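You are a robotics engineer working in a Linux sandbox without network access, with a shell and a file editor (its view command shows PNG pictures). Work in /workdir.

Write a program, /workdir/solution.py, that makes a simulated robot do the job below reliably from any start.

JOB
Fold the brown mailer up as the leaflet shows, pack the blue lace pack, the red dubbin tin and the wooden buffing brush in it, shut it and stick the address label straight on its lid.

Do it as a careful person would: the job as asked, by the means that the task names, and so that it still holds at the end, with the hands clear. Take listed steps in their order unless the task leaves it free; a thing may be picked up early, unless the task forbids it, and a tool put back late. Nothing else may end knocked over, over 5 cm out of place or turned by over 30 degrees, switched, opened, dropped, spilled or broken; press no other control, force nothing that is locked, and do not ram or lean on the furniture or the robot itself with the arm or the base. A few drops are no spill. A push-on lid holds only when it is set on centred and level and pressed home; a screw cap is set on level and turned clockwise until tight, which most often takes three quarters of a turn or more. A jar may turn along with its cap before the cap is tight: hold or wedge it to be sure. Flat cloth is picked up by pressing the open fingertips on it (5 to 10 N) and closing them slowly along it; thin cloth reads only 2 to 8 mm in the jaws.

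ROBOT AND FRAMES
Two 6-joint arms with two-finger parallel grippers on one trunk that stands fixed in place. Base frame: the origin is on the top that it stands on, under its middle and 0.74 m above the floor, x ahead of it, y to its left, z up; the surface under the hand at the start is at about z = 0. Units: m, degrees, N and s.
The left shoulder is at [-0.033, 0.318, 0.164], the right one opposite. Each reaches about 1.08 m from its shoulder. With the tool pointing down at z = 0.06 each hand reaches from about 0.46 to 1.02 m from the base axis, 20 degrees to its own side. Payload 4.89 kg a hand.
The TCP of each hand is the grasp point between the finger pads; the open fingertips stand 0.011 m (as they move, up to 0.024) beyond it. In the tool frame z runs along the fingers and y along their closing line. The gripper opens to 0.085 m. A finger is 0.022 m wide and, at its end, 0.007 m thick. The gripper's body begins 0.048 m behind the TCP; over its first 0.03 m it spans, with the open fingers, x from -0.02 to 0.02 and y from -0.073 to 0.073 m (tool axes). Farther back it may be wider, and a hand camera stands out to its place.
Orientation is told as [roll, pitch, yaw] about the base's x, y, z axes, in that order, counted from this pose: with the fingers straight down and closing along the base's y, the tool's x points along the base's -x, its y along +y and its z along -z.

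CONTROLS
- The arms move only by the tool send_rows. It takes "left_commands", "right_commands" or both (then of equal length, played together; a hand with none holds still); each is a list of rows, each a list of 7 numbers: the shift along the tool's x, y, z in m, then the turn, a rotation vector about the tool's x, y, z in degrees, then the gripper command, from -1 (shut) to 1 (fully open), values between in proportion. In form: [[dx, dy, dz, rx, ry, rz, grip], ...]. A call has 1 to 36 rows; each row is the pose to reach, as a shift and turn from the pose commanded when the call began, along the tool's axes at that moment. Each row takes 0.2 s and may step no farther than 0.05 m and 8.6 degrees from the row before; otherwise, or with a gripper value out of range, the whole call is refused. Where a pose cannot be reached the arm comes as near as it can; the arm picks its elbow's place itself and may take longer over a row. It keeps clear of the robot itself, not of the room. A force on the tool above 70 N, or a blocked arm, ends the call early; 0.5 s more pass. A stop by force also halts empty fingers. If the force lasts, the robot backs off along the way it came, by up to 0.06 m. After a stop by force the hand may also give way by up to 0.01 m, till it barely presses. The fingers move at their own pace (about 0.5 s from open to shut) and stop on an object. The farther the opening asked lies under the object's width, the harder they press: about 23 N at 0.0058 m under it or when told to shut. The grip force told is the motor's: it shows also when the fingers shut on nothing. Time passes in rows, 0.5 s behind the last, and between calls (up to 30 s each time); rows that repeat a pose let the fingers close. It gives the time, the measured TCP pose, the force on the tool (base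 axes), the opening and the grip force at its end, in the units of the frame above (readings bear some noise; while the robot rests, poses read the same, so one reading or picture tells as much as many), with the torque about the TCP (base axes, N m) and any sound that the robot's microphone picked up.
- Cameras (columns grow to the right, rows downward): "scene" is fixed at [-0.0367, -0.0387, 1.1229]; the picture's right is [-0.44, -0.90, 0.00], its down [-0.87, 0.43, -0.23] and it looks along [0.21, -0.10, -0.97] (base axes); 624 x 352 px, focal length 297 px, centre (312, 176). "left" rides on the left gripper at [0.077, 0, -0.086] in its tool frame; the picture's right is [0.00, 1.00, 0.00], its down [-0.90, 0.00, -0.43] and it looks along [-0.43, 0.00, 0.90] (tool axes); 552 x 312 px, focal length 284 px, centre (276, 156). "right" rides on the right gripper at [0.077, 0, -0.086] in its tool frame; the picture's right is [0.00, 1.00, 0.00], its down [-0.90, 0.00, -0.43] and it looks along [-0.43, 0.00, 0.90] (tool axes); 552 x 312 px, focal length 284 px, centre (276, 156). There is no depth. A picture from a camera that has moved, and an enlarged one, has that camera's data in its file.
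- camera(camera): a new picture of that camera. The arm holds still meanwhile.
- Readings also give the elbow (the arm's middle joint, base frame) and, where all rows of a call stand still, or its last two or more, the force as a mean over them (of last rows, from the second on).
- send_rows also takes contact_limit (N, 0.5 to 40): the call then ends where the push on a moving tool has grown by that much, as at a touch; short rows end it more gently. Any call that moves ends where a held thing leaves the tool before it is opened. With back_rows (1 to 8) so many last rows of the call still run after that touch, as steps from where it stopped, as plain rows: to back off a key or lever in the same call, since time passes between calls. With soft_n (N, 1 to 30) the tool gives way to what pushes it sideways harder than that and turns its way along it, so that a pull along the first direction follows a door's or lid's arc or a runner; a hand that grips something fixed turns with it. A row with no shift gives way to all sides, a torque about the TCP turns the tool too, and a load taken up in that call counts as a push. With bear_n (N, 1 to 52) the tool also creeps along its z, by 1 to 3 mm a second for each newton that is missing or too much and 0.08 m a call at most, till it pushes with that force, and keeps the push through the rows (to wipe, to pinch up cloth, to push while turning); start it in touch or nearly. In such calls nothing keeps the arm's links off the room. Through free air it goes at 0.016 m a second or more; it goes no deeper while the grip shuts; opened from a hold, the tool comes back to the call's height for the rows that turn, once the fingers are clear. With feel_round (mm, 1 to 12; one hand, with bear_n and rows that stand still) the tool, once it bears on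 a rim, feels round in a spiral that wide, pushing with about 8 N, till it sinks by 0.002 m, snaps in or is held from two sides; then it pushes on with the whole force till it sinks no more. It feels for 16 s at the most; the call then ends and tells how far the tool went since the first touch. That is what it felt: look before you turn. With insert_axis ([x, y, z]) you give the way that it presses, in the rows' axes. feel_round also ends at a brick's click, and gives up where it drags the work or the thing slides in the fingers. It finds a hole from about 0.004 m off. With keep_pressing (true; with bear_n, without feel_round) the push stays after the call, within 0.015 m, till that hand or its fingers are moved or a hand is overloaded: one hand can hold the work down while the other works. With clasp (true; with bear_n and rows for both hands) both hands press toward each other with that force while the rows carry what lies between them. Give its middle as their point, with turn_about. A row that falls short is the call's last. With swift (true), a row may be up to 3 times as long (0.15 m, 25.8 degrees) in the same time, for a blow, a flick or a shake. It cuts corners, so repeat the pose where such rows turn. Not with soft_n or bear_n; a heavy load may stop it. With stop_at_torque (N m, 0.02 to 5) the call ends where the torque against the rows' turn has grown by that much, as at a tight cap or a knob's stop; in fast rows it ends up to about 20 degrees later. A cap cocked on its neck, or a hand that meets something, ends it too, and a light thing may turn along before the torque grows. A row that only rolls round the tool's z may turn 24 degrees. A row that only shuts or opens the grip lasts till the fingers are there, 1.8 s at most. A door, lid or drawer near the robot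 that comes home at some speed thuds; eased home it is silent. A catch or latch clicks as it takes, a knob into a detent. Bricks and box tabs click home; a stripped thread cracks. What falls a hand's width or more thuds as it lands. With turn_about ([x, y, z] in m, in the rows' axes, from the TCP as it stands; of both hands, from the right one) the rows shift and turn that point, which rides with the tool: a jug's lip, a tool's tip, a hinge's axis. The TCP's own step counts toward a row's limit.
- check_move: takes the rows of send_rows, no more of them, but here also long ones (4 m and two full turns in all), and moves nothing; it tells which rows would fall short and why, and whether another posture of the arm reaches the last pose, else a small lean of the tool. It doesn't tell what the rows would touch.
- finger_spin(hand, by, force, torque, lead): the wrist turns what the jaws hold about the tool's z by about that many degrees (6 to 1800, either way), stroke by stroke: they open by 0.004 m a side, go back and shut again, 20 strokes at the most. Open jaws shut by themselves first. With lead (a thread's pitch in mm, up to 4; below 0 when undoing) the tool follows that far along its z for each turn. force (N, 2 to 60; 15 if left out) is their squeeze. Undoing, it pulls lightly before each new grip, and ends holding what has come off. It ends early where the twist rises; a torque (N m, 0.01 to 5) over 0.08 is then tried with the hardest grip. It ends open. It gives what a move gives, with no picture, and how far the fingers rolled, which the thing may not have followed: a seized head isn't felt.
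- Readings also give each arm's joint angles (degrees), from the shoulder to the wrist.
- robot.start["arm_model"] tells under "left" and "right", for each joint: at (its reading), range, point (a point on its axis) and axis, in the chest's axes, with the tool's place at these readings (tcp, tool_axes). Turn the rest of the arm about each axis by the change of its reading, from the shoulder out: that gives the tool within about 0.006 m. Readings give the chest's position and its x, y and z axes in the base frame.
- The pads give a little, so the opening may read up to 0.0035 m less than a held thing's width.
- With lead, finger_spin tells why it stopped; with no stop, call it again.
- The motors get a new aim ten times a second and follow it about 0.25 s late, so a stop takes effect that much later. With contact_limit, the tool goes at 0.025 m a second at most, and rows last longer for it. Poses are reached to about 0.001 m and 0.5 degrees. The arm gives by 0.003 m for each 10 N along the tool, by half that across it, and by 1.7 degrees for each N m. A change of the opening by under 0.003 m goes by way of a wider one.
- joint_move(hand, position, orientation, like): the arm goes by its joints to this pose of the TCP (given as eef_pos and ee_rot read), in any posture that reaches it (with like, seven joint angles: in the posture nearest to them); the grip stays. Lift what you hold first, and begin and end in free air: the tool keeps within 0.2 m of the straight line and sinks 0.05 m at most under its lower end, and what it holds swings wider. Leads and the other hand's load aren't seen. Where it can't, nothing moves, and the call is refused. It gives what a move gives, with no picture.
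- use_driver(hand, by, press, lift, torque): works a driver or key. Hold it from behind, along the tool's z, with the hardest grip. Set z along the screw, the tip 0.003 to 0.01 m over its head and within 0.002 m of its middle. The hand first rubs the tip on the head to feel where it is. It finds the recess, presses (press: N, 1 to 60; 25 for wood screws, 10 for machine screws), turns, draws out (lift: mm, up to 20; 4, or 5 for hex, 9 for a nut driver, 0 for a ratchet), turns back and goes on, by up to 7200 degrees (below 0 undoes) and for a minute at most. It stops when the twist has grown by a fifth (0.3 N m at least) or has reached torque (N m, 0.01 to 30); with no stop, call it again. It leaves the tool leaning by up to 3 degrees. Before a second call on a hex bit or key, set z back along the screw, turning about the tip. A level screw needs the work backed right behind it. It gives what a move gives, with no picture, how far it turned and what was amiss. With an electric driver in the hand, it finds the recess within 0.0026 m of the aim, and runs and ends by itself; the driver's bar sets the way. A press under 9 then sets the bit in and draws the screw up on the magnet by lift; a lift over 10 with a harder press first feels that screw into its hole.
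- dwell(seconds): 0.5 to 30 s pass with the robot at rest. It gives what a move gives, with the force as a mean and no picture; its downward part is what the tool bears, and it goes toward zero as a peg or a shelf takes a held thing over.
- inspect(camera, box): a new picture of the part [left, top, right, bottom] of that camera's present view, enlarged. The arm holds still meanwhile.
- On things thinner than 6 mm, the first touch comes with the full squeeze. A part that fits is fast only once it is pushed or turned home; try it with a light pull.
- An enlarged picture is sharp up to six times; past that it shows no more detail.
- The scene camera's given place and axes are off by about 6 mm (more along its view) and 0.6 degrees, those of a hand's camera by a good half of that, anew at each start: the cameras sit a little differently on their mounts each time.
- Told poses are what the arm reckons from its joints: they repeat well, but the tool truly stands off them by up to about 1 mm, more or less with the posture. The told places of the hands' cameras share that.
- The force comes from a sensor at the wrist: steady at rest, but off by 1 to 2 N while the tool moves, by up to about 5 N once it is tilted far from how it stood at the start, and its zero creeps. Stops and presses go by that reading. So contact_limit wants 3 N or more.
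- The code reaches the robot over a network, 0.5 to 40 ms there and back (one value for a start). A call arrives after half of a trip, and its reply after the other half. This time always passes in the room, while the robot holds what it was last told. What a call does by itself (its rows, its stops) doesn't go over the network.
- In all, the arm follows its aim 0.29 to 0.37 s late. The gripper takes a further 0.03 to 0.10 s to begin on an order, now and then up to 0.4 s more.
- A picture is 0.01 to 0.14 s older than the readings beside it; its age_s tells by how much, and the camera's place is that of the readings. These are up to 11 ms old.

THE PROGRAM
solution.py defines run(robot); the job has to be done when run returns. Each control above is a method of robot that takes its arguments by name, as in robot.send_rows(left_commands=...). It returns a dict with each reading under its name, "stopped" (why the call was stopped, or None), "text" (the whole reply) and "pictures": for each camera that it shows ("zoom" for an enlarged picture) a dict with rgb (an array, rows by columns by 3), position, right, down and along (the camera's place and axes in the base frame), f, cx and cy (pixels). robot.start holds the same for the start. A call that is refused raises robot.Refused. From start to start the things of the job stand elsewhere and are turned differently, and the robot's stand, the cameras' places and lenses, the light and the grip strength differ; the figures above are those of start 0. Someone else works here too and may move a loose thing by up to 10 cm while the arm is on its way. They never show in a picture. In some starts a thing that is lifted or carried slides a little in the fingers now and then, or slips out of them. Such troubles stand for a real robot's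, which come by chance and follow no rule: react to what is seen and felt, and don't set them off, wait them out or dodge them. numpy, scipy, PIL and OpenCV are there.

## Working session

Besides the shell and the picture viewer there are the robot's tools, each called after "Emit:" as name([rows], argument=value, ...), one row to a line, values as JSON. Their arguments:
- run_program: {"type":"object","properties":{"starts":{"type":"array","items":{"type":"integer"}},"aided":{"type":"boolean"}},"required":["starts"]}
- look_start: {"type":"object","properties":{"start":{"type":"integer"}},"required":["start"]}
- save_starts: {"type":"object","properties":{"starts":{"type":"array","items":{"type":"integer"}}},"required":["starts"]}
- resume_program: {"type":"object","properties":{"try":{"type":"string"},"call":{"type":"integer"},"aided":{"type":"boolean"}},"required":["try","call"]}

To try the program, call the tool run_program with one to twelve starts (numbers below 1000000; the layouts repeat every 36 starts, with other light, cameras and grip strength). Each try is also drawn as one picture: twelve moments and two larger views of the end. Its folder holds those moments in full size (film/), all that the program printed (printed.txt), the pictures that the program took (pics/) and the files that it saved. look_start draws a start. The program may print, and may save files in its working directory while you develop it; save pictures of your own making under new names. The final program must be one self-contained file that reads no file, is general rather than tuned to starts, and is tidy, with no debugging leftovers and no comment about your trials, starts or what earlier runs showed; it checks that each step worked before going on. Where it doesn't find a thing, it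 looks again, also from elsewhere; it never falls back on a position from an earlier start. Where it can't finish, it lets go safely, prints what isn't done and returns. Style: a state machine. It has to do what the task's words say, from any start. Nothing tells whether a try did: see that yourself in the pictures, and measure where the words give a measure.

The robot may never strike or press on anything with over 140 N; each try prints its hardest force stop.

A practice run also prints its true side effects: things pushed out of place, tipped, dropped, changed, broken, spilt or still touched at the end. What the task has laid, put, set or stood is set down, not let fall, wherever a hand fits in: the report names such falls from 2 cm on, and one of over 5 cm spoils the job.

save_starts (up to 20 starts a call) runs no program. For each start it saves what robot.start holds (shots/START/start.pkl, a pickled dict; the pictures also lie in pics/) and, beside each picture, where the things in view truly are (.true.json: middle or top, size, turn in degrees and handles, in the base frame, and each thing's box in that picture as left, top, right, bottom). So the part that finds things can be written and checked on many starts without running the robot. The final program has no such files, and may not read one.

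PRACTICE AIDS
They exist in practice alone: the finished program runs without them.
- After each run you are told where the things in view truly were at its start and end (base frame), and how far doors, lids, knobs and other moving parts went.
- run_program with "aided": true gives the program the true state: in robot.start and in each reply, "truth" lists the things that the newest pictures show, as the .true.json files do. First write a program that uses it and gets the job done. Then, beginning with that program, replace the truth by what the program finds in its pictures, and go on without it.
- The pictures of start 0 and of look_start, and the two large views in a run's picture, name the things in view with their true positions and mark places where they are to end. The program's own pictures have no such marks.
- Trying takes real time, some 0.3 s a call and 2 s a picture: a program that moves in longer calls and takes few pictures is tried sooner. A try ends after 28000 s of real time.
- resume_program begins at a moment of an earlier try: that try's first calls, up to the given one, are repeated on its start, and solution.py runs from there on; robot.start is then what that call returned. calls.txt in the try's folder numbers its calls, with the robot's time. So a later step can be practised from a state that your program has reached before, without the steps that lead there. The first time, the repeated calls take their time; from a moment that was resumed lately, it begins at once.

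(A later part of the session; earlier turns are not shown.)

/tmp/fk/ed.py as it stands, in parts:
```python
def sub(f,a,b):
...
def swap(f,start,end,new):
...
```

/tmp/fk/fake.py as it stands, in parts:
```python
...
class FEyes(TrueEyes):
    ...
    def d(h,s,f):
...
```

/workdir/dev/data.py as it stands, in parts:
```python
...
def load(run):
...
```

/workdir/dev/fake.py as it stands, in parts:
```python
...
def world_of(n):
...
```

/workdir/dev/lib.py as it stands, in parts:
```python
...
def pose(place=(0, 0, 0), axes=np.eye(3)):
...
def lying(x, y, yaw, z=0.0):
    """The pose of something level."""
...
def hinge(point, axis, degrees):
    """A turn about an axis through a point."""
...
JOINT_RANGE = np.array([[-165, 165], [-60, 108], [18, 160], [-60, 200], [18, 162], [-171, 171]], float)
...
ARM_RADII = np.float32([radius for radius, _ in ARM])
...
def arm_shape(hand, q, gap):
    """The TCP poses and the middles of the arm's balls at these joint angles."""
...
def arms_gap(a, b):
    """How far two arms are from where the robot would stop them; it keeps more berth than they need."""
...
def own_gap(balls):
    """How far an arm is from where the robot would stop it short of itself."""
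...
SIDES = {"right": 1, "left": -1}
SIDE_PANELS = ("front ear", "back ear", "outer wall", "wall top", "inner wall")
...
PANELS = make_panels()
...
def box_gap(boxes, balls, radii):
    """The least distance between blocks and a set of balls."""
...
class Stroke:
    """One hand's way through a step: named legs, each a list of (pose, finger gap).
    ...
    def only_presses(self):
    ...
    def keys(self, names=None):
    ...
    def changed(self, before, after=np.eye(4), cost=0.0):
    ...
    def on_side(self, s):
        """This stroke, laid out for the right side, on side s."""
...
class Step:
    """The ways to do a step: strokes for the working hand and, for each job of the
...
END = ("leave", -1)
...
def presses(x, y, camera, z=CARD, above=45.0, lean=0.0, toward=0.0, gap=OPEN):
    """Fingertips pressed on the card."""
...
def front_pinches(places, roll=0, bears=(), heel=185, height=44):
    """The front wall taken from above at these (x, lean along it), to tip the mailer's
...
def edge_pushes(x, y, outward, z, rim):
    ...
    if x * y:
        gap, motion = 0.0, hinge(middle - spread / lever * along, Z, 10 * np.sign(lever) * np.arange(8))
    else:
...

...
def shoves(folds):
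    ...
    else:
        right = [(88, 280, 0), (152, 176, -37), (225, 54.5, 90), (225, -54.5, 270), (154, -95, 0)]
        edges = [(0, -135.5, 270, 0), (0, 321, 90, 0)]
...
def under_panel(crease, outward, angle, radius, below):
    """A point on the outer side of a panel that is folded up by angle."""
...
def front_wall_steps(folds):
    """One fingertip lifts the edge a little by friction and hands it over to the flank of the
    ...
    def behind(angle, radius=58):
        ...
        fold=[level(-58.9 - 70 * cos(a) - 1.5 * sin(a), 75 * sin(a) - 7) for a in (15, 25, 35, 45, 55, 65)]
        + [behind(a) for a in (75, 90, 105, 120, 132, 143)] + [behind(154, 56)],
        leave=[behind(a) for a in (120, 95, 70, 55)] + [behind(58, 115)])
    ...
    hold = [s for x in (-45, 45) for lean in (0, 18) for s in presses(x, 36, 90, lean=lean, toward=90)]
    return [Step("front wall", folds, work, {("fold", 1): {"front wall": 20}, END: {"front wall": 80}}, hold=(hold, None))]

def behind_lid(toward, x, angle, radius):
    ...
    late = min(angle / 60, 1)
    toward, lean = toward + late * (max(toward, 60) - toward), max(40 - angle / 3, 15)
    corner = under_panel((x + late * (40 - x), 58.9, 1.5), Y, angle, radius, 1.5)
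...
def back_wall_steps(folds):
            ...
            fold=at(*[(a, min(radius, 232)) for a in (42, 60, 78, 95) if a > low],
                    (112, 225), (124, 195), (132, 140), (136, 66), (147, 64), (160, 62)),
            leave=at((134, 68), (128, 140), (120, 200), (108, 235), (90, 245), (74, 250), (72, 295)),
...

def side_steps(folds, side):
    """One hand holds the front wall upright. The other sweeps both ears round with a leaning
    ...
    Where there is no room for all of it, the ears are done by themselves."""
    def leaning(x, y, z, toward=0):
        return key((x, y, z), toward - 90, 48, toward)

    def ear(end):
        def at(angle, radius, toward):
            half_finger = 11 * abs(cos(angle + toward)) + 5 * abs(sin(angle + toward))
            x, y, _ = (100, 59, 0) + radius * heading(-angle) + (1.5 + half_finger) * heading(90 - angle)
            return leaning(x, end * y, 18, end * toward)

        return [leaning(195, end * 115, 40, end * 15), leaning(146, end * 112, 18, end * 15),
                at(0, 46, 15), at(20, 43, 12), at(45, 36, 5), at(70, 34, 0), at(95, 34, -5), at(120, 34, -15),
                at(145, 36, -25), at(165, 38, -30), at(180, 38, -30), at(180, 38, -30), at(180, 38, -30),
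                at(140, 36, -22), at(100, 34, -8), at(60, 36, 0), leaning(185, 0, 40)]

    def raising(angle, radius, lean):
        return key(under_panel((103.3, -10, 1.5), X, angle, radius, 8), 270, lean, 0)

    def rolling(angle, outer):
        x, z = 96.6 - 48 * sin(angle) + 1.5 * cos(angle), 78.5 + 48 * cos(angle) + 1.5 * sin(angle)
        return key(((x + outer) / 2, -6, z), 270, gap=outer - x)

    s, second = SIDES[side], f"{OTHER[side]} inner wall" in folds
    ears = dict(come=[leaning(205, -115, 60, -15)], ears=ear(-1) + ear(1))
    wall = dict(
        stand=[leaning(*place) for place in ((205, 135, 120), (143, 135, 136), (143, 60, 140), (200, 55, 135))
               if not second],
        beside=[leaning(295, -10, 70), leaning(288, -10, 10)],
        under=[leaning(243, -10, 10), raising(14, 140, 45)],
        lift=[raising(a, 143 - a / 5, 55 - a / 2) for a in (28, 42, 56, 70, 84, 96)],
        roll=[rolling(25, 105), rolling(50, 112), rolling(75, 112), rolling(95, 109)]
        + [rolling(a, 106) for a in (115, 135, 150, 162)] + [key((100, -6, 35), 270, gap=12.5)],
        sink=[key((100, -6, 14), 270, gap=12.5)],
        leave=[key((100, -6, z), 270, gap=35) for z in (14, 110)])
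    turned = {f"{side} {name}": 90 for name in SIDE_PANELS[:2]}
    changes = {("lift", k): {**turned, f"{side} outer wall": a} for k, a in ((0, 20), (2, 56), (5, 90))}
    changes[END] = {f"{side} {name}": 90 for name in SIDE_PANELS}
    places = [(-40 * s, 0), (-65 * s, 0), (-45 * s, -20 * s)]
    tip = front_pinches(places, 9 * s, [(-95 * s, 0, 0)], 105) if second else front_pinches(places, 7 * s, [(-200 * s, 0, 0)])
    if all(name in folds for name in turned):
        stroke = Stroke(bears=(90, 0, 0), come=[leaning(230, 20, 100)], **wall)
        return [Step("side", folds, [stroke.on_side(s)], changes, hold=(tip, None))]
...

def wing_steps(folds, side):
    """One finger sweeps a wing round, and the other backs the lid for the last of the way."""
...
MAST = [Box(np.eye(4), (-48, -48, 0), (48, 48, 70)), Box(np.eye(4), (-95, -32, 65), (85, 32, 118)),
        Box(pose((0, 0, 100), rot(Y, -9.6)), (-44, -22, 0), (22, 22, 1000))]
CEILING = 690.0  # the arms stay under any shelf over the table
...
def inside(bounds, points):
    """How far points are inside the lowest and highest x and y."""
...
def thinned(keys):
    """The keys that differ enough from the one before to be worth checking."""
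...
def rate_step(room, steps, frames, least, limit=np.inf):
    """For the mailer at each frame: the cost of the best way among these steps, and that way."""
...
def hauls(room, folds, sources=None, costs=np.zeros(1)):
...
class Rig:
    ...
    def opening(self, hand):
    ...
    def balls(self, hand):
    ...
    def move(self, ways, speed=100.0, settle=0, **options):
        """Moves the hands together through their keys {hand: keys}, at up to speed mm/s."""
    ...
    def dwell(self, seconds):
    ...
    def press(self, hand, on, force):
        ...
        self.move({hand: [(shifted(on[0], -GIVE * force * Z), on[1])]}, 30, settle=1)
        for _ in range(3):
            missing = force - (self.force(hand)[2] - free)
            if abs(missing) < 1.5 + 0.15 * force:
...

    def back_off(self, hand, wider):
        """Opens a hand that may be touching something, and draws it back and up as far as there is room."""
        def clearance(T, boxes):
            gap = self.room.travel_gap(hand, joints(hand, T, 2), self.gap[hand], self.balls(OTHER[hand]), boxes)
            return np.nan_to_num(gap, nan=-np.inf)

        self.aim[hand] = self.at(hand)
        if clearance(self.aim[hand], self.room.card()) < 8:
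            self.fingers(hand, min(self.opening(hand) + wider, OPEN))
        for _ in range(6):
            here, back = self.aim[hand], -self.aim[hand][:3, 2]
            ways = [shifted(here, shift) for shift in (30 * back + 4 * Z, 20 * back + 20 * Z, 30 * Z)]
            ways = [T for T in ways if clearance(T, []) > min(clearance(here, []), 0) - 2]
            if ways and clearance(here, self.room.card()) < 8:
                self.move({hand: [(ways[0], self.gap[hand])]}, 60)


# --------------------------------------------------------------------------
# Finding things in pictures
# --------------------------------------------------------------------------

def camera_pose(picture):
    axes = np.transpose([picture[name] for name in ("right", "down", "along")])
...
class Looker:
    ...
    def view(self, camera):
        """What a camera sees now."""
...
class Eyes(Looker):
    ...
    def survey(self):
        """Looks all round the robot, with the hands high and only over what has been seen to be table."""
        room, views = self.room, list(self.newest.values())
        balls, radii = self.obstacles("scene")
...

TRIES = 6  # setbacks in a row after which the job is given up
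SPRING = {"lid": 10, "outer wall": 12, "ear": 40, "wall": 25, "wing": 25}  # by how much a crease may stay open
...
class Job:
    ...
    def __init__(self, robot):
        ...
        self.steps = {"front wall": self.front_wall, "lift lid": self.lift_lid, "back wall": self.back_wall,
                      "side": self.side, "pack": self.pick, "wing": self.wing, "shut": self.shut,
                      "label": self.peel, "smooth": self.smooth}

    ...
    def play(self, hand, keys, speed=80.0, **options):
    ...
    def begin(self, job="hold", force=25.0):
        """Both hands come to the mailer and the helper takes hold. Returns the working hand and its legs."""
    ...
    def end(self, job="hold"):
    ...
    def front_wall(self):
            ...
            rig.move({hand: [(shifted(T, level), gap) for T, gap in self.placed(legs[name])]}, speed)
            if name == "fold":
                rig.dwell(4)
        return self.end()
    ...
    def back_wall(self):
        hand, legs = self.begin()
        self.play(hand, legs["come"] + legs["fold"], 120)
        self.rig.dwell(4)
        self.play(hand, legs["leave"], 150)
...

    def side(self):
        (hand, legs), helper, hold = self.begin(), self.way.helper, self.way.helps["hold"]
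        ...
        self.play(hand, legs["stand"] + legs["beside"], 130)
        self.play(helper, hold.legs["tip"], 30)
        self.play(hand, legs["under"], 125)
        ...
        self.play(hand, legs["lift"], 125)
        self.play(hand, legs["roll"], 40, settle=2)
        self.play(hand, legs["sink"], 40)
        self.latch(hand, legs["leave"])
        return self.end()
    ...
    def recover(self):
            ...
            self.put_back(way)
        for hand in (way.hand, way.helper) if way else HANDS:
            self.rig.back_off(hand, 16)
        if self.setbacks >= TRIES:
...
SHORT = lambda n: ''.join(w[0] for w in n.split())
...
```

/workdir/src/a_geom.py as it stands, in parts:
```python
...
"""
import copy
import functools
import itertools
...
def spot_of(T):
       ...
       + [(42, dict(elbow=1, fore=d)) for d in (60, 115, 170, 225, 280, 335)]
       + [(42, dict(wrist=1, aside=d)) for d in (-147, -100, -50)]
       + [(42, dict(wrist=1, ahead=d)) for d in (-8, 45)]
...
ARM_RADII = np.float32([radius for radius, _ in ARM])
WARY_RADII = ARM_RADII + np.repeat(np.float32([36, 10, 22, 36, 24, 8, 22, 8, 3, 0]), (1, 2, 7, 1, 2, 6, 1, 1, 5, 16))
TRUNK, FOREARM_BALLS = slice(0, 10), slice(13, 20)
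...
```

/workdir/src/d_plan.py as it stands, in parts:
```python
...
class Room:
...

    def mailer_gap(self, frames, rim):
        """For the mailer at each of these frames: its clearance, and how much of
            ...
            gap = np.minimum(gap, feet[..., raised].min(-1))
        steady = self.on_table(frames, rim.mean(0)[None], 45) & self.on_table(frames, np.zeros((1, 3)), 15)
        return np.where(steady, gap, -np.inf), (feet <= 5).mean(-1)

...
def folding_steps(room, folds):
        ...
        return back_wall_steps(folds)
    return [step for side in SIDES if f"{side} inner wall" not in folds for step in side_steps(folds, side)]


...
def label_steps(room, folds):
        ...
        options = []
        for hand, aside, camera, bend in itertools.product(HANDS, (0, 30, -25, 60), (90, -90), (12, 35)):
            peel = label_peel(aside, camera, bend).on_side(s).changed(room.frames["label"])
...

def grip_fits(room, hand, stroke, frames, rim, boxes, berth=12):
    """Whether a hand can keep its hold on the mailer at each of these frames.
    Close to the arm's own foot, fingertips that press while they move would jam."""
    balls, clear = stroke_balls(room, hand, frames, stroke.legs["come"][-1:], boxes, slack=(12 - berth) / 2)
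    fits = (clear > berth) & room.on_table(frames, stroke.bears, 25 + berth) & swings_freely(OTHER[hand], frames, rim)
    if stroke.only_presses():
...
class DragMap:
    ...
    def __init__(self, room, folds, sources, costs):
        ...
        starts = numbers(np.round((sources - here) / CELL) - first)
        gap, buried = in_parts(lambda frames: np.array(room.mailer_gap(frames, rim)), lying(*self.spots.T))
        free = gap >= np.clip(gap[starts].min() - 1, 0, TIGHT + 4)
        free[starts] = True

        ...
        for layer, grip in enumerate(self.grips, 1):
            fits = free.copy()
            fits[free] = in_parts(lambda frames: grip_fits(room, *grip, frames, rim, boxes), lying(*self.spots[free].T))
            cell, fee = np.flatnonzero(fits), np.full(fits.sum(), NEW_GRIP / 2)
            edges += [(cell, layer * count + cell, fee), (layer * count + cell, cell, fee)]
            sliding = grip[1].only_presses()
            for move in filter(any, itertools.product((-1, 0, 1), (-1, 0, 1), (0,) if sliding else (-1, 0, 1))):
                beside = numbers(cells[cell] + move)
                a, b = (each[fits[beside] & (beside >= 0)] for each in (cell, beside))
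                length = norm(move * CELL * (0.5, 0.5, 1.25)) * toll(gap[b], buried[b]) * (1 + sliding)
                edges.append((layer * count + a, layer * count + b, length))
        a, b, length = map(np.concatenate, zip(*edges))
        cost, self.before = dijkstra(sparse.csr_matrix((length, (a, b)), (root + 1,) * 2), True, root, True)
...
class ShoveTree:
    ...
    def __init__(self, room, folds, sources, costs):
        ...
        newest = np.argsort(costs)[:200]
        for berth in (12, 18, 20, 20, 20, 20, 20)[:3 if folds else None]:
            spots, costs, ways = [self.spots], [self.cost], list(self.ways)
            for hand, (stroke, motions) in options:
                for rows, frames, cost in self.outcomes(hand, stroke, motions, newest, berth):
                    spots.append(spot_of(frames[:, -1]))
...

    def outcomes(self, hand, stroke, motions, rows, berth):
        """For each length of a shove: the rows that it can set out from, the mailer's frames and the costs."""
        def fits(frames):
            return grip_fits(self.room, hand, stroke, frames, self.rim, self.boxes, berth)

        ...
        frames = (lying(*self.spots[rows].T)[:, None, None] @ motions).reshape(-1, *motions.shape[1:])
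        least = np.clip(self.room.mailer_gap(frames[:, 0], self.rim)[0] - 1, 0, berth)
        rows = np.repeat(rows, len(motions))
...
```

```bash
cd /workdir/dev
PYTHONPATH=. python - <<'E'
from ed import *
sub('src/a_geom.py','''[(42, dict(wrist=1, aside=d)) for d in (-147, -100, -50)]''','''[(r, dict(wrist=1, aside=d)) for r, d in ((56, -147), (52, -100), (45, -50))]''')
sub('src/a_geom.py','''np.float32([36, 10, 22, 36, 24, 8, 22, 8, 3, 0]), (1, 2, 7, 1, 2, 6, 1, 1, 5, 16))''','''np.float32([36, 10, 22, 36, 24, 8, 0, 3, 0]), (1, 2, 7, 1, 2, 7, 2, 4, 16))''')
sub('src/g_eyes.py','room, views = self.room, list(self.newest.values())','room, views = self.room, [self.view(camera) for camera in self.lenses]')
# walls
sub('src/c_strokes.py','''    return [Step("front wall", folds, work, {("fold", 1): {"front wall": 20}, END: {"front wall": 80}}, hold=(hold, None))]''',
'''    changes = {moment: {"front wall": a} for moment, a in ((("fold", 1), 20), (("fold", -1), 145), (END, 80))}
    return [Step("front wall", folds, work, changes, hold=(hold, None))]''')
sub('src/c_strokes.py','[behind(154, 56)]','[behind(153, 56)]')
sub('src/c_strokes.py','(136, 66), (147, 64), (160, 62)),','(136, 66), (146, 64), (154, 62)),')
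sub('src/c_strokes.py','max(40 - angle / 3, 15)','max(40 - angle / 3 + (1 - late) * (10 - toward / 9), 15)')
sub('src/c_strokes.py','''    toward, lean = toward + late * (max(toward, 60) - toward), max(40 - angle / 3 + (1 - late) * (10 - toward / 9), 15)''',
'''    lean = max(40 - angle / 3 + (1 - late) * (10 - toward / 9), 15)
    toward += late * (max(toward, 60) - toward)''')
swap('src/c_strokes.py','def side_steps','def wing_steps','''def leaning(x, y, z, toward=0):
    return key((x, y, z), toward - 90, 48, toward)


def side_holds(s):
    return [(-40 * s, 0), (-65 * s, 0), (-45 * s, -20 * s)]


def ear_steps(folds, side):
    """One hand holds the front wall upright. The other sweeps both ears of a side round with a
    leaning finger, which sets out from behind wherever they may have been bent back to."""
    def ear(end):
        def at(angle, radius, toward):
            half_finger = 11 * abs(cos(angle + toward)) + 5 * abs(sin(angle + toward))
            x, y, _ = (100, 59, 0) + radius * heading(-angle) + (1.5 + half_finger) * heading(90 - angle)
            return leaning(x, end * y, 18, end * toward)

        return [leaning(x, end * y, z, end * 10) for x, y, z in ((185, 125, 35), (104, 128, 18))] + [
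            at(-45, 42, 15), at(0, 46, 15), at(20, 43, 12), at(45, 36, 5), at(70, 34, 0), at(95, 34, -5),
            at(120, 34, -15), at(145, 36, -25), at(165, 38, -30), *3 * [at(180, 38, -30)],
            at(140, 36, -22), at(100, 34, -8), at(60, 36, 0), leaning(185, 0, 40)]

    s = SIDES[side]
    stroke = Stroke(come=[leaning(200, -120, 55, -10)], sweep=ear(-1) + ear(1), leave=[leaning(215, 0, 70)])
    return [Step("ears", folds, [stroke.on_side(s)], {END: {f"{side} {name}": 90 for name in SIDE_PANELS[:2]}},
                 hold=(front_pinches(side_holds(s)), None))]


def side_steps(folds, side):
    """One hand holds the front wall upright and tips the mailer. The other stands the back wall
    up by its wing, gets under the side flap, raises it, rolls the inner wall over with one
    finger, and goes down astride both walls to squeeze them together near the floor."""
    def raising(angle, radius, lean):
        return key(under_panel((103.3, -10, 1.5), X, angle, radius, 8), 270, lean, 0)

    def astride(z, gap, outer=106.0):
        return key((outer - gap / 2, -6, z), 270, gap=gap)

    def rolling(angle, outer):
        x, z = 96.6 - 48 * sin(angle) + 1.5 * cos(angle), 78.5 + 48 * cos(angle) + 1.5 * sin(angle)
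        return astride(z, outer - x, outer)

    s, second = SIDES[side], f"{OTHER[side]} inner wall" in folds
    stroke = Stroke(
        bears=(90, 0, 0),
        come=[leaning(215, 0, 70)],
        stand=[leaning(*place) for place in ((205, 135, 120), (143, 135, 136), (143, 60, 140), (200, 55, 135))
               if not second],
        beside=[leaning(295, -10, 70), leaning(288, -10, 10)],
        under=[leaning(243, -10, 10), raising(14, 140, 45)],
        lift=[raising(a, 143 - a / 5, 55 - a / 2) for a in (28, 42, 56, 70, 84, 96)],
        roll=[rolling(25, 105), rolling(50, 112), rolling(75, 112), rolling(95, 109)]
        + [rolling(a, 106) for a in (115, 135, 150, 160)] + [astride(14, gap) for gap in (25, 21, 17, 13)],
        leave=[key((100, -6, z), 270, gap=35) for z in (14, 110)])
    changes = {("lift", k): {f"{side} outer wall": a} for k, a in ((0, 20), (2, 56), (5, 90))}
    changes[END] = {f"{side} {name}": 90 for name in SIDE_PANELS}
    roll, foot, heel = (9, 95, 105) if second else (7, 200, 185)
    tip = front_pinches(side_holds(s), roll * s, [(-foot * s, 0, 0)], heel)
    return [Step("side", folds, [stroke.on_side(s)], changes, hold=(tip, None))]


''')
sub('src/d_plan.py','''    return [step for side in SIDES if f"{side} inner wall" not in folds for step in side_steps(folds, side)]''',
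'''    return [step for side in SIDES if f"{side} inner wall" not in folds
            for step in (side_steps if f"{side} front ear" in folds else ear_steps)(folds, side)]''')
sub('src/d_plan.py','(0, 30, -25, 60), (90, -90), (12, 35))','range(-50, 91, 20), (90, -90), (12, 35, 55))')
swap('src/h_job.py','    def side(self):','        self.play(helper, hold.legs["tip"], 30)','''    def ears(self):
        hand, legs = self.begin()
        self.play(hand, legs["come"] + legs["sweep"] + legs["leave"], 125)
        return self.end()

    def side(self):
        (hand, legs), helper, hold = self.begin(), self.way.helper, self.way.helps["hold"]
        self.play(hand, legs["come"] + legs["stand"] + legs["beside"], 130)
''')
sub('src/h_job.py','''        self.play(hand, legs["roll"], 40, settle=2)
        self.play(hand, legs["sink"], 40)
''','''        self.play(hand, legs["roll"], 40)
''')
sub('src/h_job.py','''"side": self.side, "pack": self.pick, "wing": self.wing, "shut": self.shut,
                      "label"''','''"ears": self.ears, "side": self.side, "pack": self.pick, "wing": self.wing, "shut": self.shut,
                      "label"''')
sub('src/h_job.py','''            if name == "fold":
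                rig.dwell(4)''','''            if name == "fold":
                rig.dwell(8)''')
sub('src/h_job.py','''legs["come"] + legs["fold"], 120)
        self.rig.dwell(4)''','''legs["come"] + legs["fold"], 120)
        self.rig.dwell(11)''')
sub('src/h_job.py','TRIES = 6','TRIES = 8')
sub('src/e_rig.py','''        for _ in range(3):
            missing''','''        for _ in range(6):
            missing''')
swap('src/e_rig.py','    def back_off',None,'''    def back_off(self, hand, wider):
        """Opens a hand that may be touching something, and draws it back and up as far as there is room."""
        def clearance(T, boxes):
            gap = self.room.travel_gap(hand, joints(hand, T, 2), self.gap[hand], self.balls(OTHER[hand]), boxes)
            return np.nan_to_num(gap, nan=-1000, neginf=-1000)

        def attempt(T, gap):
            with contextlib.suppress(Trouble):
                return not self.move({hand: [(T, gap)]}, 60, settle=1)

        self.aim[hand] = self.at(hand)
        if wider and clearance(self.aim[hand], self.room.card()) < 8:
            attempt(self.aim[hand], min(self.opening(hand) + wider, OPEN))
        for _ in range(6):
            here, back = self.aim[hand], -self.aim[hand][:3, 2]
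            ways = [shifted(here, shift) for shift in (30 * back + 4 * Z, 20 * back + 20 * Z, 30 * Z)]
            ways += sorted((shifted(here, 20 * (Z + heading(way))) for way in range(0, 360, 45)),
                           key=lambda T: -clearance(T, []))[:3]
            ways = [T for T in ways if clearance(T, []) > min(clearance(here, []), 0) - 2]
            if clearance(here, self.room.card()) >= 8 or not any(attempt(T, self.gap[hand]) for T in ways):
                break
''')
sub('src/a_geom.py','import copy\n','import contextlib\nimport copy\n')
sub('src/h_job.py','''        for hand in (way.hand, way.helper) if way else HANDS:
            self.rig.back_off(hand, 16)''','''        for wider, hand in itertools.product((16, 0), (way.hand, way.helper) if way else HANDS):
            self.rig.back_off(hand, wider)''')
E
./build.sh; python - <<'E'
from lib import *
import pickle, top
print(len(ARM),len(WARY_RADII),WARY_RADII[12:28])
ims=[]
for n in (5,21,24,26,30,19):
    room=pickle.load(open('/tmp/fail%d.pkl'%n,'rb'))[0]
    ims.append(top.top(room,[(spot_of(room.mailer),{k:v for k,v in room.folds.items() if k in PANELS},(200,100,0))],title=str(n)))
top.save(ims,2)
E
```

```text
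42 42 [81. 50. 50. 50. 50. 50. 50. 64. 52. 45. 45. 45. 45. 45. 41. 40.]
```

View /workdir/pics/m.png

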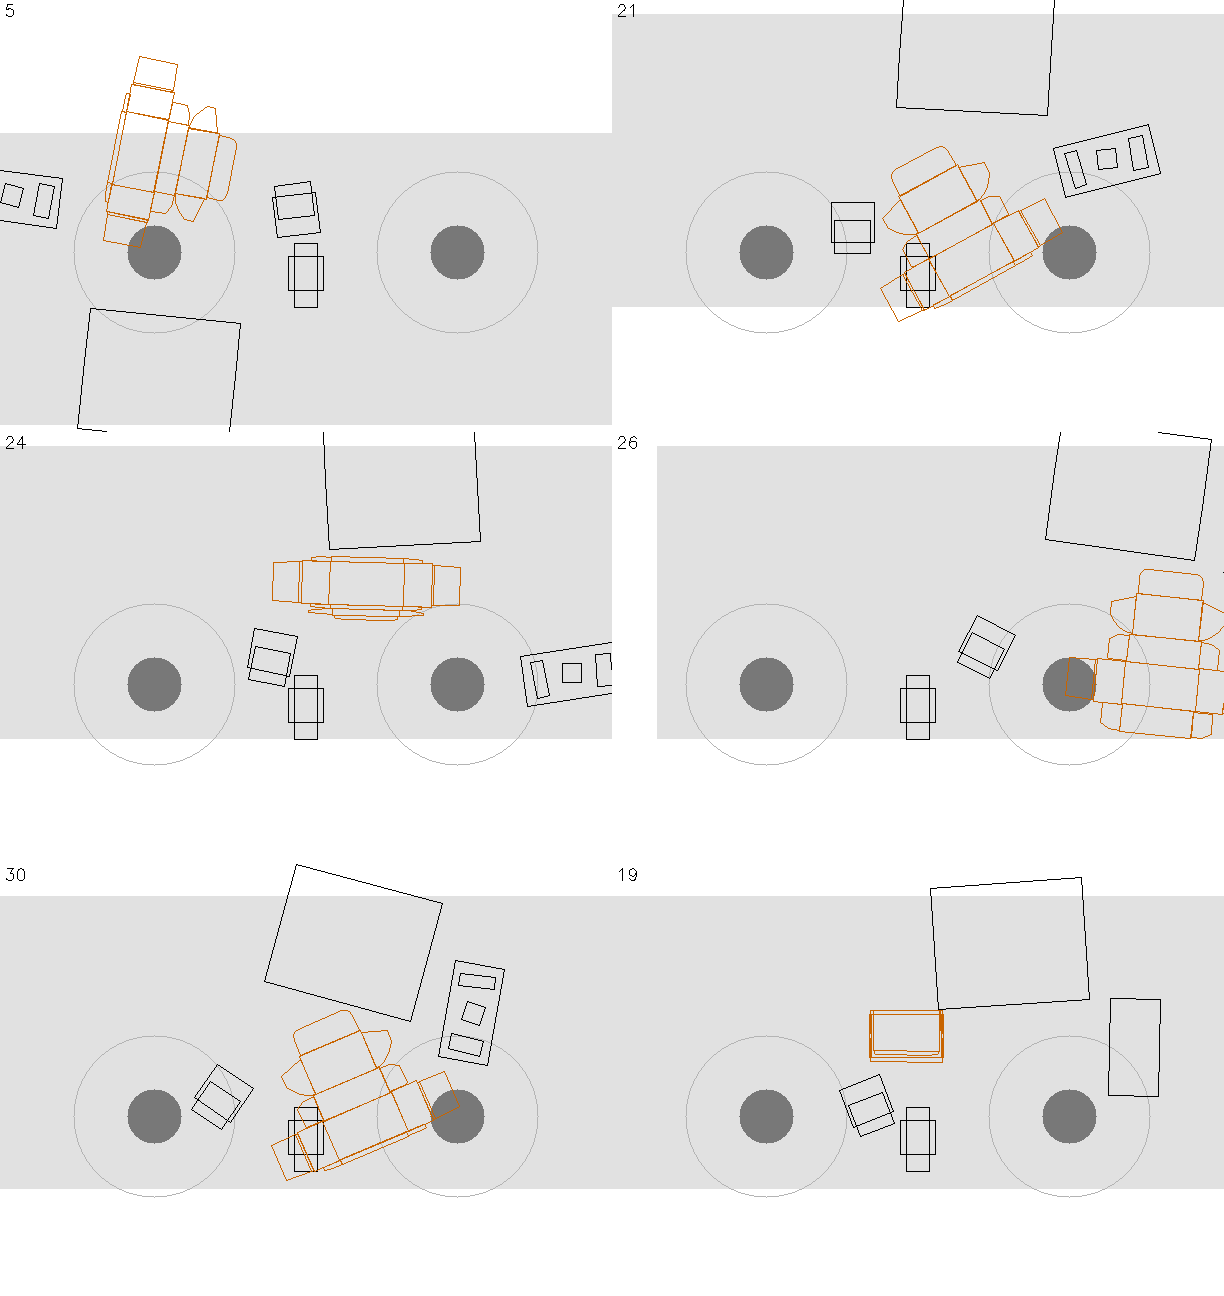

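```bash
cd /workdir/dev; PYTHONPATH=. python - <<'E'
from ed import *
sub('src/d_plan.py','''        steady = self.on_table(frames, rim.mean(0)[None], 45) & self.on_table(frames, np.zeros((1, 3)), 15)
        return np.where(steady, gap, -np.inf), (feet <= 5).mean(-1)''','''        borne = self.on_table(frames, np.zeros((1, 3)), 15) & (held | self.steady(frames, rim))
        return np.where(borne, gap, -np.inf), (feet <= 5).mean(-1)''')
sub('src/d_plan.py','''    def mailer_gap(self, frames, rim):''','''    def steady(self, frames, rim):
        return self.on_table(frames, rim.mean(0)[None], 45)

    def mailer_gap(self, frames, rim, held=False):''')
sub('src/d_plan.py','''np.array(room.mailer_gap(frames, rim)), lying(*self.spots.T))
        free = gap >= np.clip(gap[starts].min() - 1, 0, TIGHT + 4)
        free[starts] = True''','''np.array(room.mailer_gap(frames, rim, True)), lying(*self.spots.T))
        free, steady = gap >= np.clip(gap[starts].min() - 1, 0, room.tight + 4), room.steady(lying(*self.spots.T), rim)
        free[starts] = steady[starts] = True''')
sub('src/d_plan.py','''            fits = free.copy()
            fits[free] = in_parts(lambda frames: grip_fits(room, *grip, frames, rim, boxes), lying(*self.spots[free].T))
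            cell, fee = np.flatnonzero(fits), np.full(fits.sum(), NEW_GRIP / 2)
            edges += [(cell, layer * count + cell, fee), (layer * count + cell, cell, fee)]
            sliding = grip[1].only_presses()
''','''            sliding = grip[1].only_presses()
            fits = free & (steady | (not sliding))
            fits[fits] = in_parts(lambda frames: grip_fits(room, *grip, frames, rim, boxes), lying(*self.spots[fits].T))
            cell, stop = np.flatnonzero(fits), np.flatnonzero(fits & steady)
            fee = np.full(len(stop), NEW_GRIP / 2)
            edges += [(stop, layer * count + stop, fee), (layer * count + stop, stop, fee)]
''')
sub('src/d_plan.py','''def grip_fits(room, hand, stroke, frames, rim, boxes, berth=12):''','''def grip_fits(room, hand, stroke, frames, rim, boxes, extra=0):''')
sub('src/d_plan.py','''    balls, clear = stroke_balls(room, hand, frames, stroke.legs["come"][-1:], boxes, slack=(12 - berth) / 2)
''','''    balls, clear = stroke_balls(room, hand, frames, stroke.legs["come"][-1:], boxes, slack=-extra / 2)
    berth = room.tight + 6 + extra
''')
sub('src/d_plan.py','for berth in (12, 18, 20, 20, 20, 20, 20)[:3 if folds else None]:','for extra in (0, 6, 8, 8, 8, 8, 8, 8)[:3 if folds else None]:')
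sub('src/d_plan.py','motions, newest, berth):','motions, newest, extra):')
sub('src/d_plan.py','motions, rows, berth):','motions, rows, extra):')
sub('src/d_plan.py','self.rim, self.boxes, berth)','self.rim, self.boxes, extra)')
sub('src/d_plan.py','self.rim)[0] - 1, 0, berth)','self.rim)[0] - 1, 0, self.room.tight + 6 + extra)')
sub('src/c_strokes.py','''        gap, motion = 0.0, hinge(middle - spread / lever * along, Z, 10 * np.sign(lever) * np.arange(8))''',
'''        gap, motion = 0.0, hinge(middle - spread / lever * along, Z, np.clip(lever / 14, -10, 10) * np.arange(8))''')
sub('src/c_strokes.py','(225, -54.5, 270), (154, -95, 0)]','(225, -54.5, 270), (154, -95, 0), (263, 30, 0)]')
E
./build.sh; cat > probe.py <<'E'
"""probe.py layouts : the folding itinerary from the start, on the ladder of margins"""
import sys,time
from lib import *
import fake
V=lambda v:','.join('%.0f'%x for x in v)
def one(n):
    room=fake.world_of(n); t=time.process_time(); room.folds={}
    for room.tight in (6,2,-2):
        f=plan_ahead(room,folding_steps,{},300) or plan_ahead(room,folding_steps,{},np.inf)
        if f: break
    return '%d tight %d cpu %.0f '%(n,room.tight,time.process_time()-t)+(' '.join(SHORT(list(r)[-1])+'@'+V(s) for r,s in f[1]) if f else 'NONE')
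if __name__=='__main__':
    from multiprocessing import Pool
    for o in Pool(2).imap(one,[int(a) for a in sys.argv[1:]]): print(o,flush=True)
E
time OMP_NUM_THREADS=1 timeout 570 python probe.py 5 21 26 30 24 0
```

```text
5 tight 6 cpu 20 fw@337,380,49 bw@297,-140,217 bw@277,-220,253 lbe@317,-160,589 liw@317,-160,589 rbe@257,-140,733 riw@277,-180,1009
21 tight -2 cpu 55 fw@157,-145,-114 bw@197,-65,222 bw@277,-5,582 lbe@357,55,246 liw@357,55,246 rbe@457,275,450 riw@457,275,450
26 tight -2 cpu 23 NONE
30 tight 6 cpu 50 fw@-13,-142,-46 bw@387,458,-34 bw@387,478,314 lbe@447,418,638 liw@447,418,998 rbe@367,238,794 riw@407,378,986
24 tight 6 cpu 46 fw@298,-229,89 bw@338,-169,89 bw@358,-109,437 rbe@398,191,437 lbe@438,271,629 liw@438,271,989 riw@438,271,989
0 tight 6 cpu 38 fw@139,-155,53 bw@299,-175,89 bw@319,-115,89 rbe@399,305,437 lbe@459,365,629 liw@459,365,989 riw@459,365,989
real	2m12.617s
user	3m51.964s
sys	0m0.823s
```

```bash
cd /workdir/dev; cat > fwmap.py <<'E'
import sys
from lib import *
import fake, top
ims=[]
def ticks(im,spots,c,k=0.36):
    for x,y,a in spots:
        p=np.array([850-y,760-x])*k; d=heading(a+90); cv2.line(im,tuple(np.int32(p).tolist()),tuple(np.int32(p-5*d[1::-1]).tolist()),c)
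for n in map(int,sys.argv[1:]):
    room=fake.world_of(n); room.folds={}
    G=np.array(list(itertools.product(range(-60,520,40),range(-760,700,40),range(0,360,20))),float)
    cost=np.concatenate([rate_step(room,front_wall_steps({}),lying(*G[k:k+1000].T),10)[0] for k in range(0,len(G),1000)])
    tree=hauls(room,{})
    for S,c in ((G[np.isfinite(cost)],(0,140,0)),(tree.spots,(0,0,255))):
        im=top.top(room,[(spot_of(room.mailer),{},(200,100,0))],title='%d: %d'%(n,len(S))); ticks(im,S,c); ims.append(im[:340])
top.save(ims,2)
E
time OMP_NUM_THREADS=2 python fwmap.py 21 26 18
```

```text
real	0m21.175s
user	0m31.082s
sys	0m0.194s
```

View /workdir/pics/m.png

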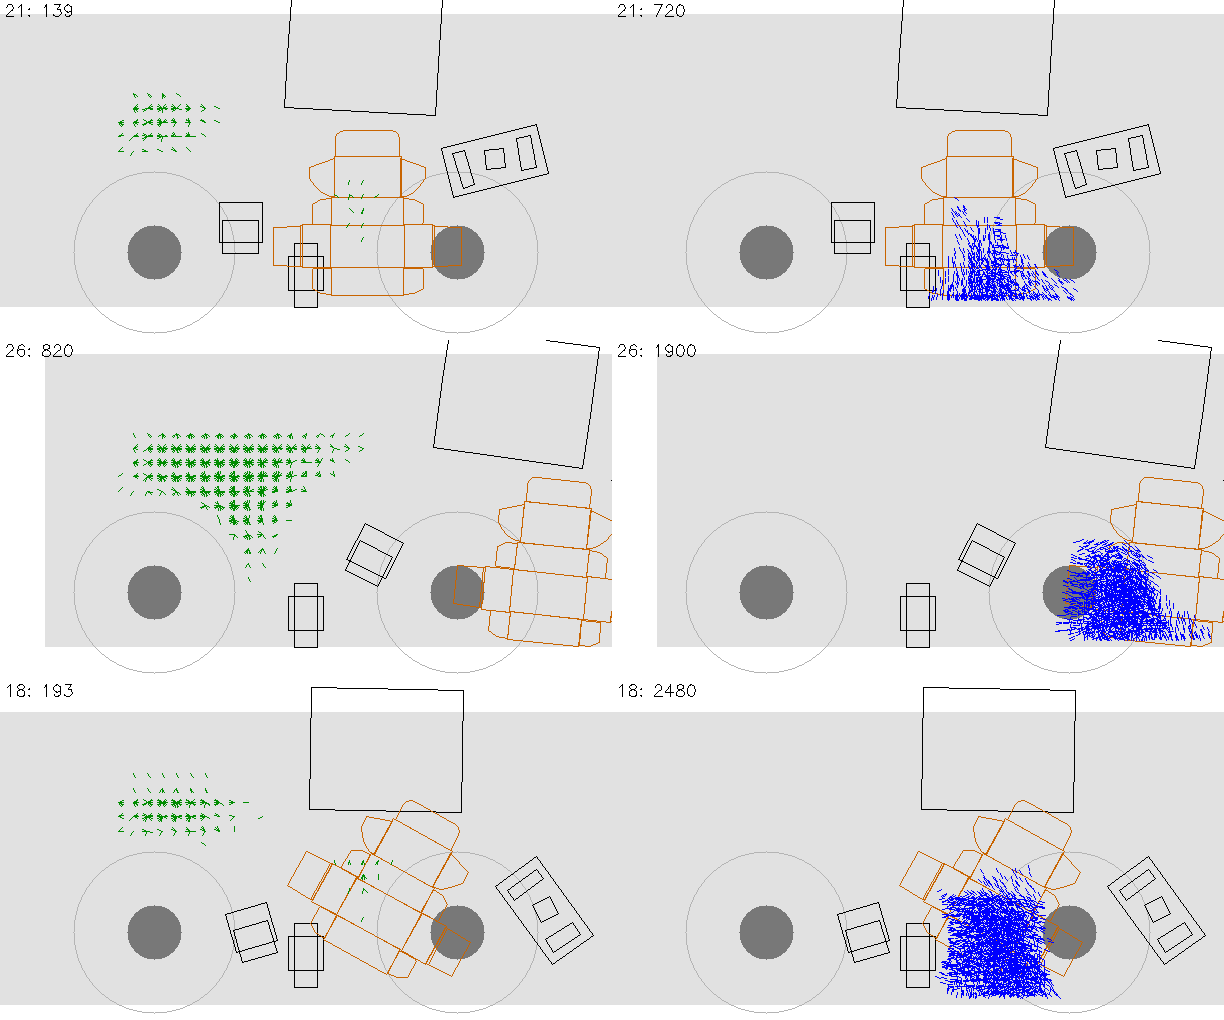

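```bash
cd /workdir/dev; cat > fwv.py <<'E'
import sys,collections
from lib import *
import fake
def one(n):
    room=fake.world_of(n); room.folds={}
    tree=hauls(room,{}); S=tree.spots[np.argsort(tree.cost)[:1500]]; fare=np.sort(tree.cost)[:1500]
    st=front_wall_steps({})[0]; c0=rate_step(room,[st],lying(*S.T),10)[0]
    H=list(st.helps['hold'][0])
    for h in H: h.tag='old'
    for x in (-75,0,75):
        for lean,tw in ((0,0),(25,0),(25,180),(30,45),(30,135),(35,90)):
            for h in presses(x,36,90,lean=lean,toward=tw,gap=0.0): h.tag=(x,lean,tw); H.append(h)
    W=list(st.work)
    for w in W: w.tag='old'
    for w in W[:2]: v=w.changed(pose((-55,0,0))); v.tag='mid'; W.append(v)
    st.helps={'hold':(H,None)}; st.work=W
    c,ways=rate_step(room,[st],lying(*S.T),10)
    best=np.argsort(c+fare)[:40]
    return '%d old %d best %.0f; new %d best %.0f %s'%(n,np.isfinite(c0).sum(),(c0+fare).min(),np.isfinite(c).sum(),(c+fare).min(),collections.Counter((ways[k].hand[0],ways[k].work.tag,ways[k].helps['hold'].tag) for k in best if ways[k]).most_common(4))
from multiprocessing import Pool
for o in Pool(2).imap(one,[int(a) for a in sys.argv[1:]]): print(o,flush=True)
E
time OMP_NUM_THREADS=1 python fwv.py 21 18 0 19 30 23 8 35
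```

```text
21 old 0 best inf; new 0 best inf []
18 old 0 best inf; new 23 best 786 [(('r', 'old', (-75, 30, 135)), 7), (('l', 'old', (75, 25, 0)), 6), (('r', 'mid', (75, 35, 90)), 5), (('r', 'old', (0, 35, 90)), 3)]
0 old 1 best 1584; new 2 best 1360 [(('l', 'old', (75, 30, 135)), 1), (('l', 'old', (-75, 30, 135)), 1)]
19 old 0 best inf; new 21 best 789 [(('r', 'old', (-75, 30, 135)), 13), (('r', 'mid', (75, 35, 90)), 3), (('r', 'old', (0, 35, 90)), 2), (('l', 'old', (75, 25, 0)), 2)]
30 old 26 best 1157; new 88 best 626 [(('r', 'mid', (75, 35, 90)), 13), (('r', 'old', (75, 35, 90)), 8), (('r', 'old', (75, 30, 45)), 6), (('r', 'mid', (75, 30, 45)), 4)]
23 old 0 best inf; new 0 best inf []
8 old 0 best inf; new 48 best 943 [(('l', 'mid', (0, 30, 135)), 9), (('l', 'mid', (-75, 25, 180)), 8), (('l', 'old', (0, 30, 135)), 7), (('r', 'old', (75, 35, 90)), 3)]
35 old 1 best 1971; new 29 best 1038 [(('l', 'old', (75, 30, 45)), 12), (('l', 'old', (-75, 35, 90)), 7), (('l', 'old', (0, 35, 90)), 6), (('l', 'mid', (-75, 35, 90)), 3)]
real	0m33.324s
user	1m3.723s
sys	0m0.287s
```

```bash
cd /workdir/dev; cat > fwv2.py <<'E'
import sys,collections
from lib import *
import fake
def why(room,h,M,keys):
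    T=M@np.array([k[0] for k in keys]); g=np.array([k[1] for k in keys]); q=joints(h,T,40)
    if np.isnan(q).any(): return -99,'far',None
    b=arm_shape(h,q,g)[1]; m=np.minimum(q-JOINT_RANGE[:,0],JOINT_RANGE[:,1]-q).min(0)
    d={'q%d'%(m.argmin()+1):3*m.min()+10,'own':own_gap(b).min(),'mast':box_gap(MAST,b[:,3:],ARM_RADII[3:]).min(),'ceil':(CEILING-b[...,2]-ARM_RADII).min(),'wall':(inside(room.walls,b)-ARM_RADII).min()}
    d.update({k[:4]:box_gap([x],b[:,3:],ARM_RADII[3:]).min() for k,x in room.blocks.items()})
    k=min(d,key=d.get); return d[k],k,b
for n in map(int,sys.argv[1:]):
    room=fake.world_of(n); room.folds={}; st=front_wall_steps({})[0]
    H=list(st.helps['hold'][0])+[h for x in (-75,0,75) for lean,tw in ((0,0),(25,0),(25,180),(30,45),(30,135),(35,90)) for h in presses(x,36,90,lean=lean,toward=tw,gap=0.0)]
    W=list(st.work)+[w.changed(pose((-55,0,0))) for w in st.work[:2]]
    for d in ((0,0,0),(50,0,0),(50,40,0)):
        M=lying(*(spot_of(room.mailer)+d)); s='%d %s gap %s'%(n,spot_of(M).round(),[int(room.mailer_gap(M[None],r)[0][0]) for r in st.rims])
        for h in HANDS:
            ws=[why(room,h,M,thinned(w.keys())) for w in W]; hs=[why(room,OTHER[h],M,x.keys()[:3]) for x in H]
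            s+='\n    %s: '%h[0]+' '.join('%s%.0f'%(k,c) for c,k,_ in ws)+' | holds ok %d'%sum(c>10 for c,_,_ in hs)
            P=[arms_gap(w[2][:,None],x[2][None,-1:]).min() for w in ws for x in hs if w[0]>0 and x[0]>10]
            if P: s+=' pair %.0f'%max(P)
        print(s)
E
python fwv2.py 21 23 0 8
```

```text
21 [  76. -171.  -90.] gap [0, 0, 0]
    l: mast20 mast20 mast-45 mast-45 mast-35 mast-35 | holds ok 22 pair -64
    r: own-27 own-27 mast2 mast2 own17 own17 | holds ok 42 pair 51
21 [ 126. -171.  -90.] gap [0, 30, 6]
    l: mast20 mast20 mast-42 mast-42 mast-35 mast-35 | holds ok 28 pair -60
    r: own-36 own-36 mast-0 mast-0 own7 own7 | holds ok 43 pair 51
21 [ 126. -131.  -90.] gap [0, 0, 0]
    l: mast-20 mast-20 mast-42 mast-42 mast-42 mast-42 | holds ok 32
    r: own-6 own-6 mast-22 mast-22 mast7 mast7 | holds ok 42 pair 51
23 [  70. -220.  -87.] gap [12, -23, -9]
    l: mast28 mast28 mast-2 mast-2 mast21 mast21 | holds ok 16 pair -65
    r: own-81 own-84 own-2 own-2 own-25 own-25 | holds ok 42
23 [ 120. -220.  -87.] gap [-23, -13, -27]
    l: mast57 mast57 mast-5 mast-5 mast22 mast22 | holds ok 20 pair -71
    r: own-80 own-93 own-25 own-25 own-35 own-35 | holds ok 42
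23 [ 120. -180.  -87.] gap [0, 6, 0]
    l: mast37 mast37 mast-42 mast-42 mast-18 mast-18 | holds ok 28 pair -72
    r: own-42 own-42 own11 own11 own-5 own-5 | holds ok 44 pair 59
0 [ 133. -193.  -74.] gap [-21, 12, 7]
    l: mast52 mast52 mast-1 mast-1 mast29 mast29 | holds ok 30 pair -60
    r: q2-98 q2-98 own-36 own-36 own-38 own-38 | holds ok 44
0 [ 183. -193.  -74.] gap [0, 0, 0]
    l: mast46 mast46 mast7 mast7 mast32 mast32 | holds ok 30 pair -24
    r: far-99 far-99 own-44 own-44 own-44 own-44 | holds ok 44
0 [ 183. -153.  -74.] gap [0, 0, 0]
    l: mast48 mast48 mast-32 mast-32 mast-7 mast-7 | holds ok 36 pair -56
    r: own-58 own-45 own-9 own-9 own-20 own-20 | holds ok 44
8 [ 122.  240. -171.] gap [-12, 4, 4]
    l: far-99 far-99 far-99 far-99 far-99 far-99 | holds ok 36
    r: mast-13 mast-13 mast-15 mast-15 mast-18 mast-18 | holds ok 25
8 [ 172.  240. -171.] gap [-4, 8, 8]
    l: far-99 far-99 far-99 far-99 far-99 far-99 | holds ok 40
    r: mast-13 mast-13 mast-1 mast-1 mast-9 mast-9 | holds ok 29
8 [ 172.  280. -171.] gap [-42, 46, 14]
    l: far-99 far-99 far-99 far-99 far-99 far-99 | holds ok 42
    r: mast-38 mast-38 mast-12 mast-12 mast-24 mast-24 | holds ok 26
```

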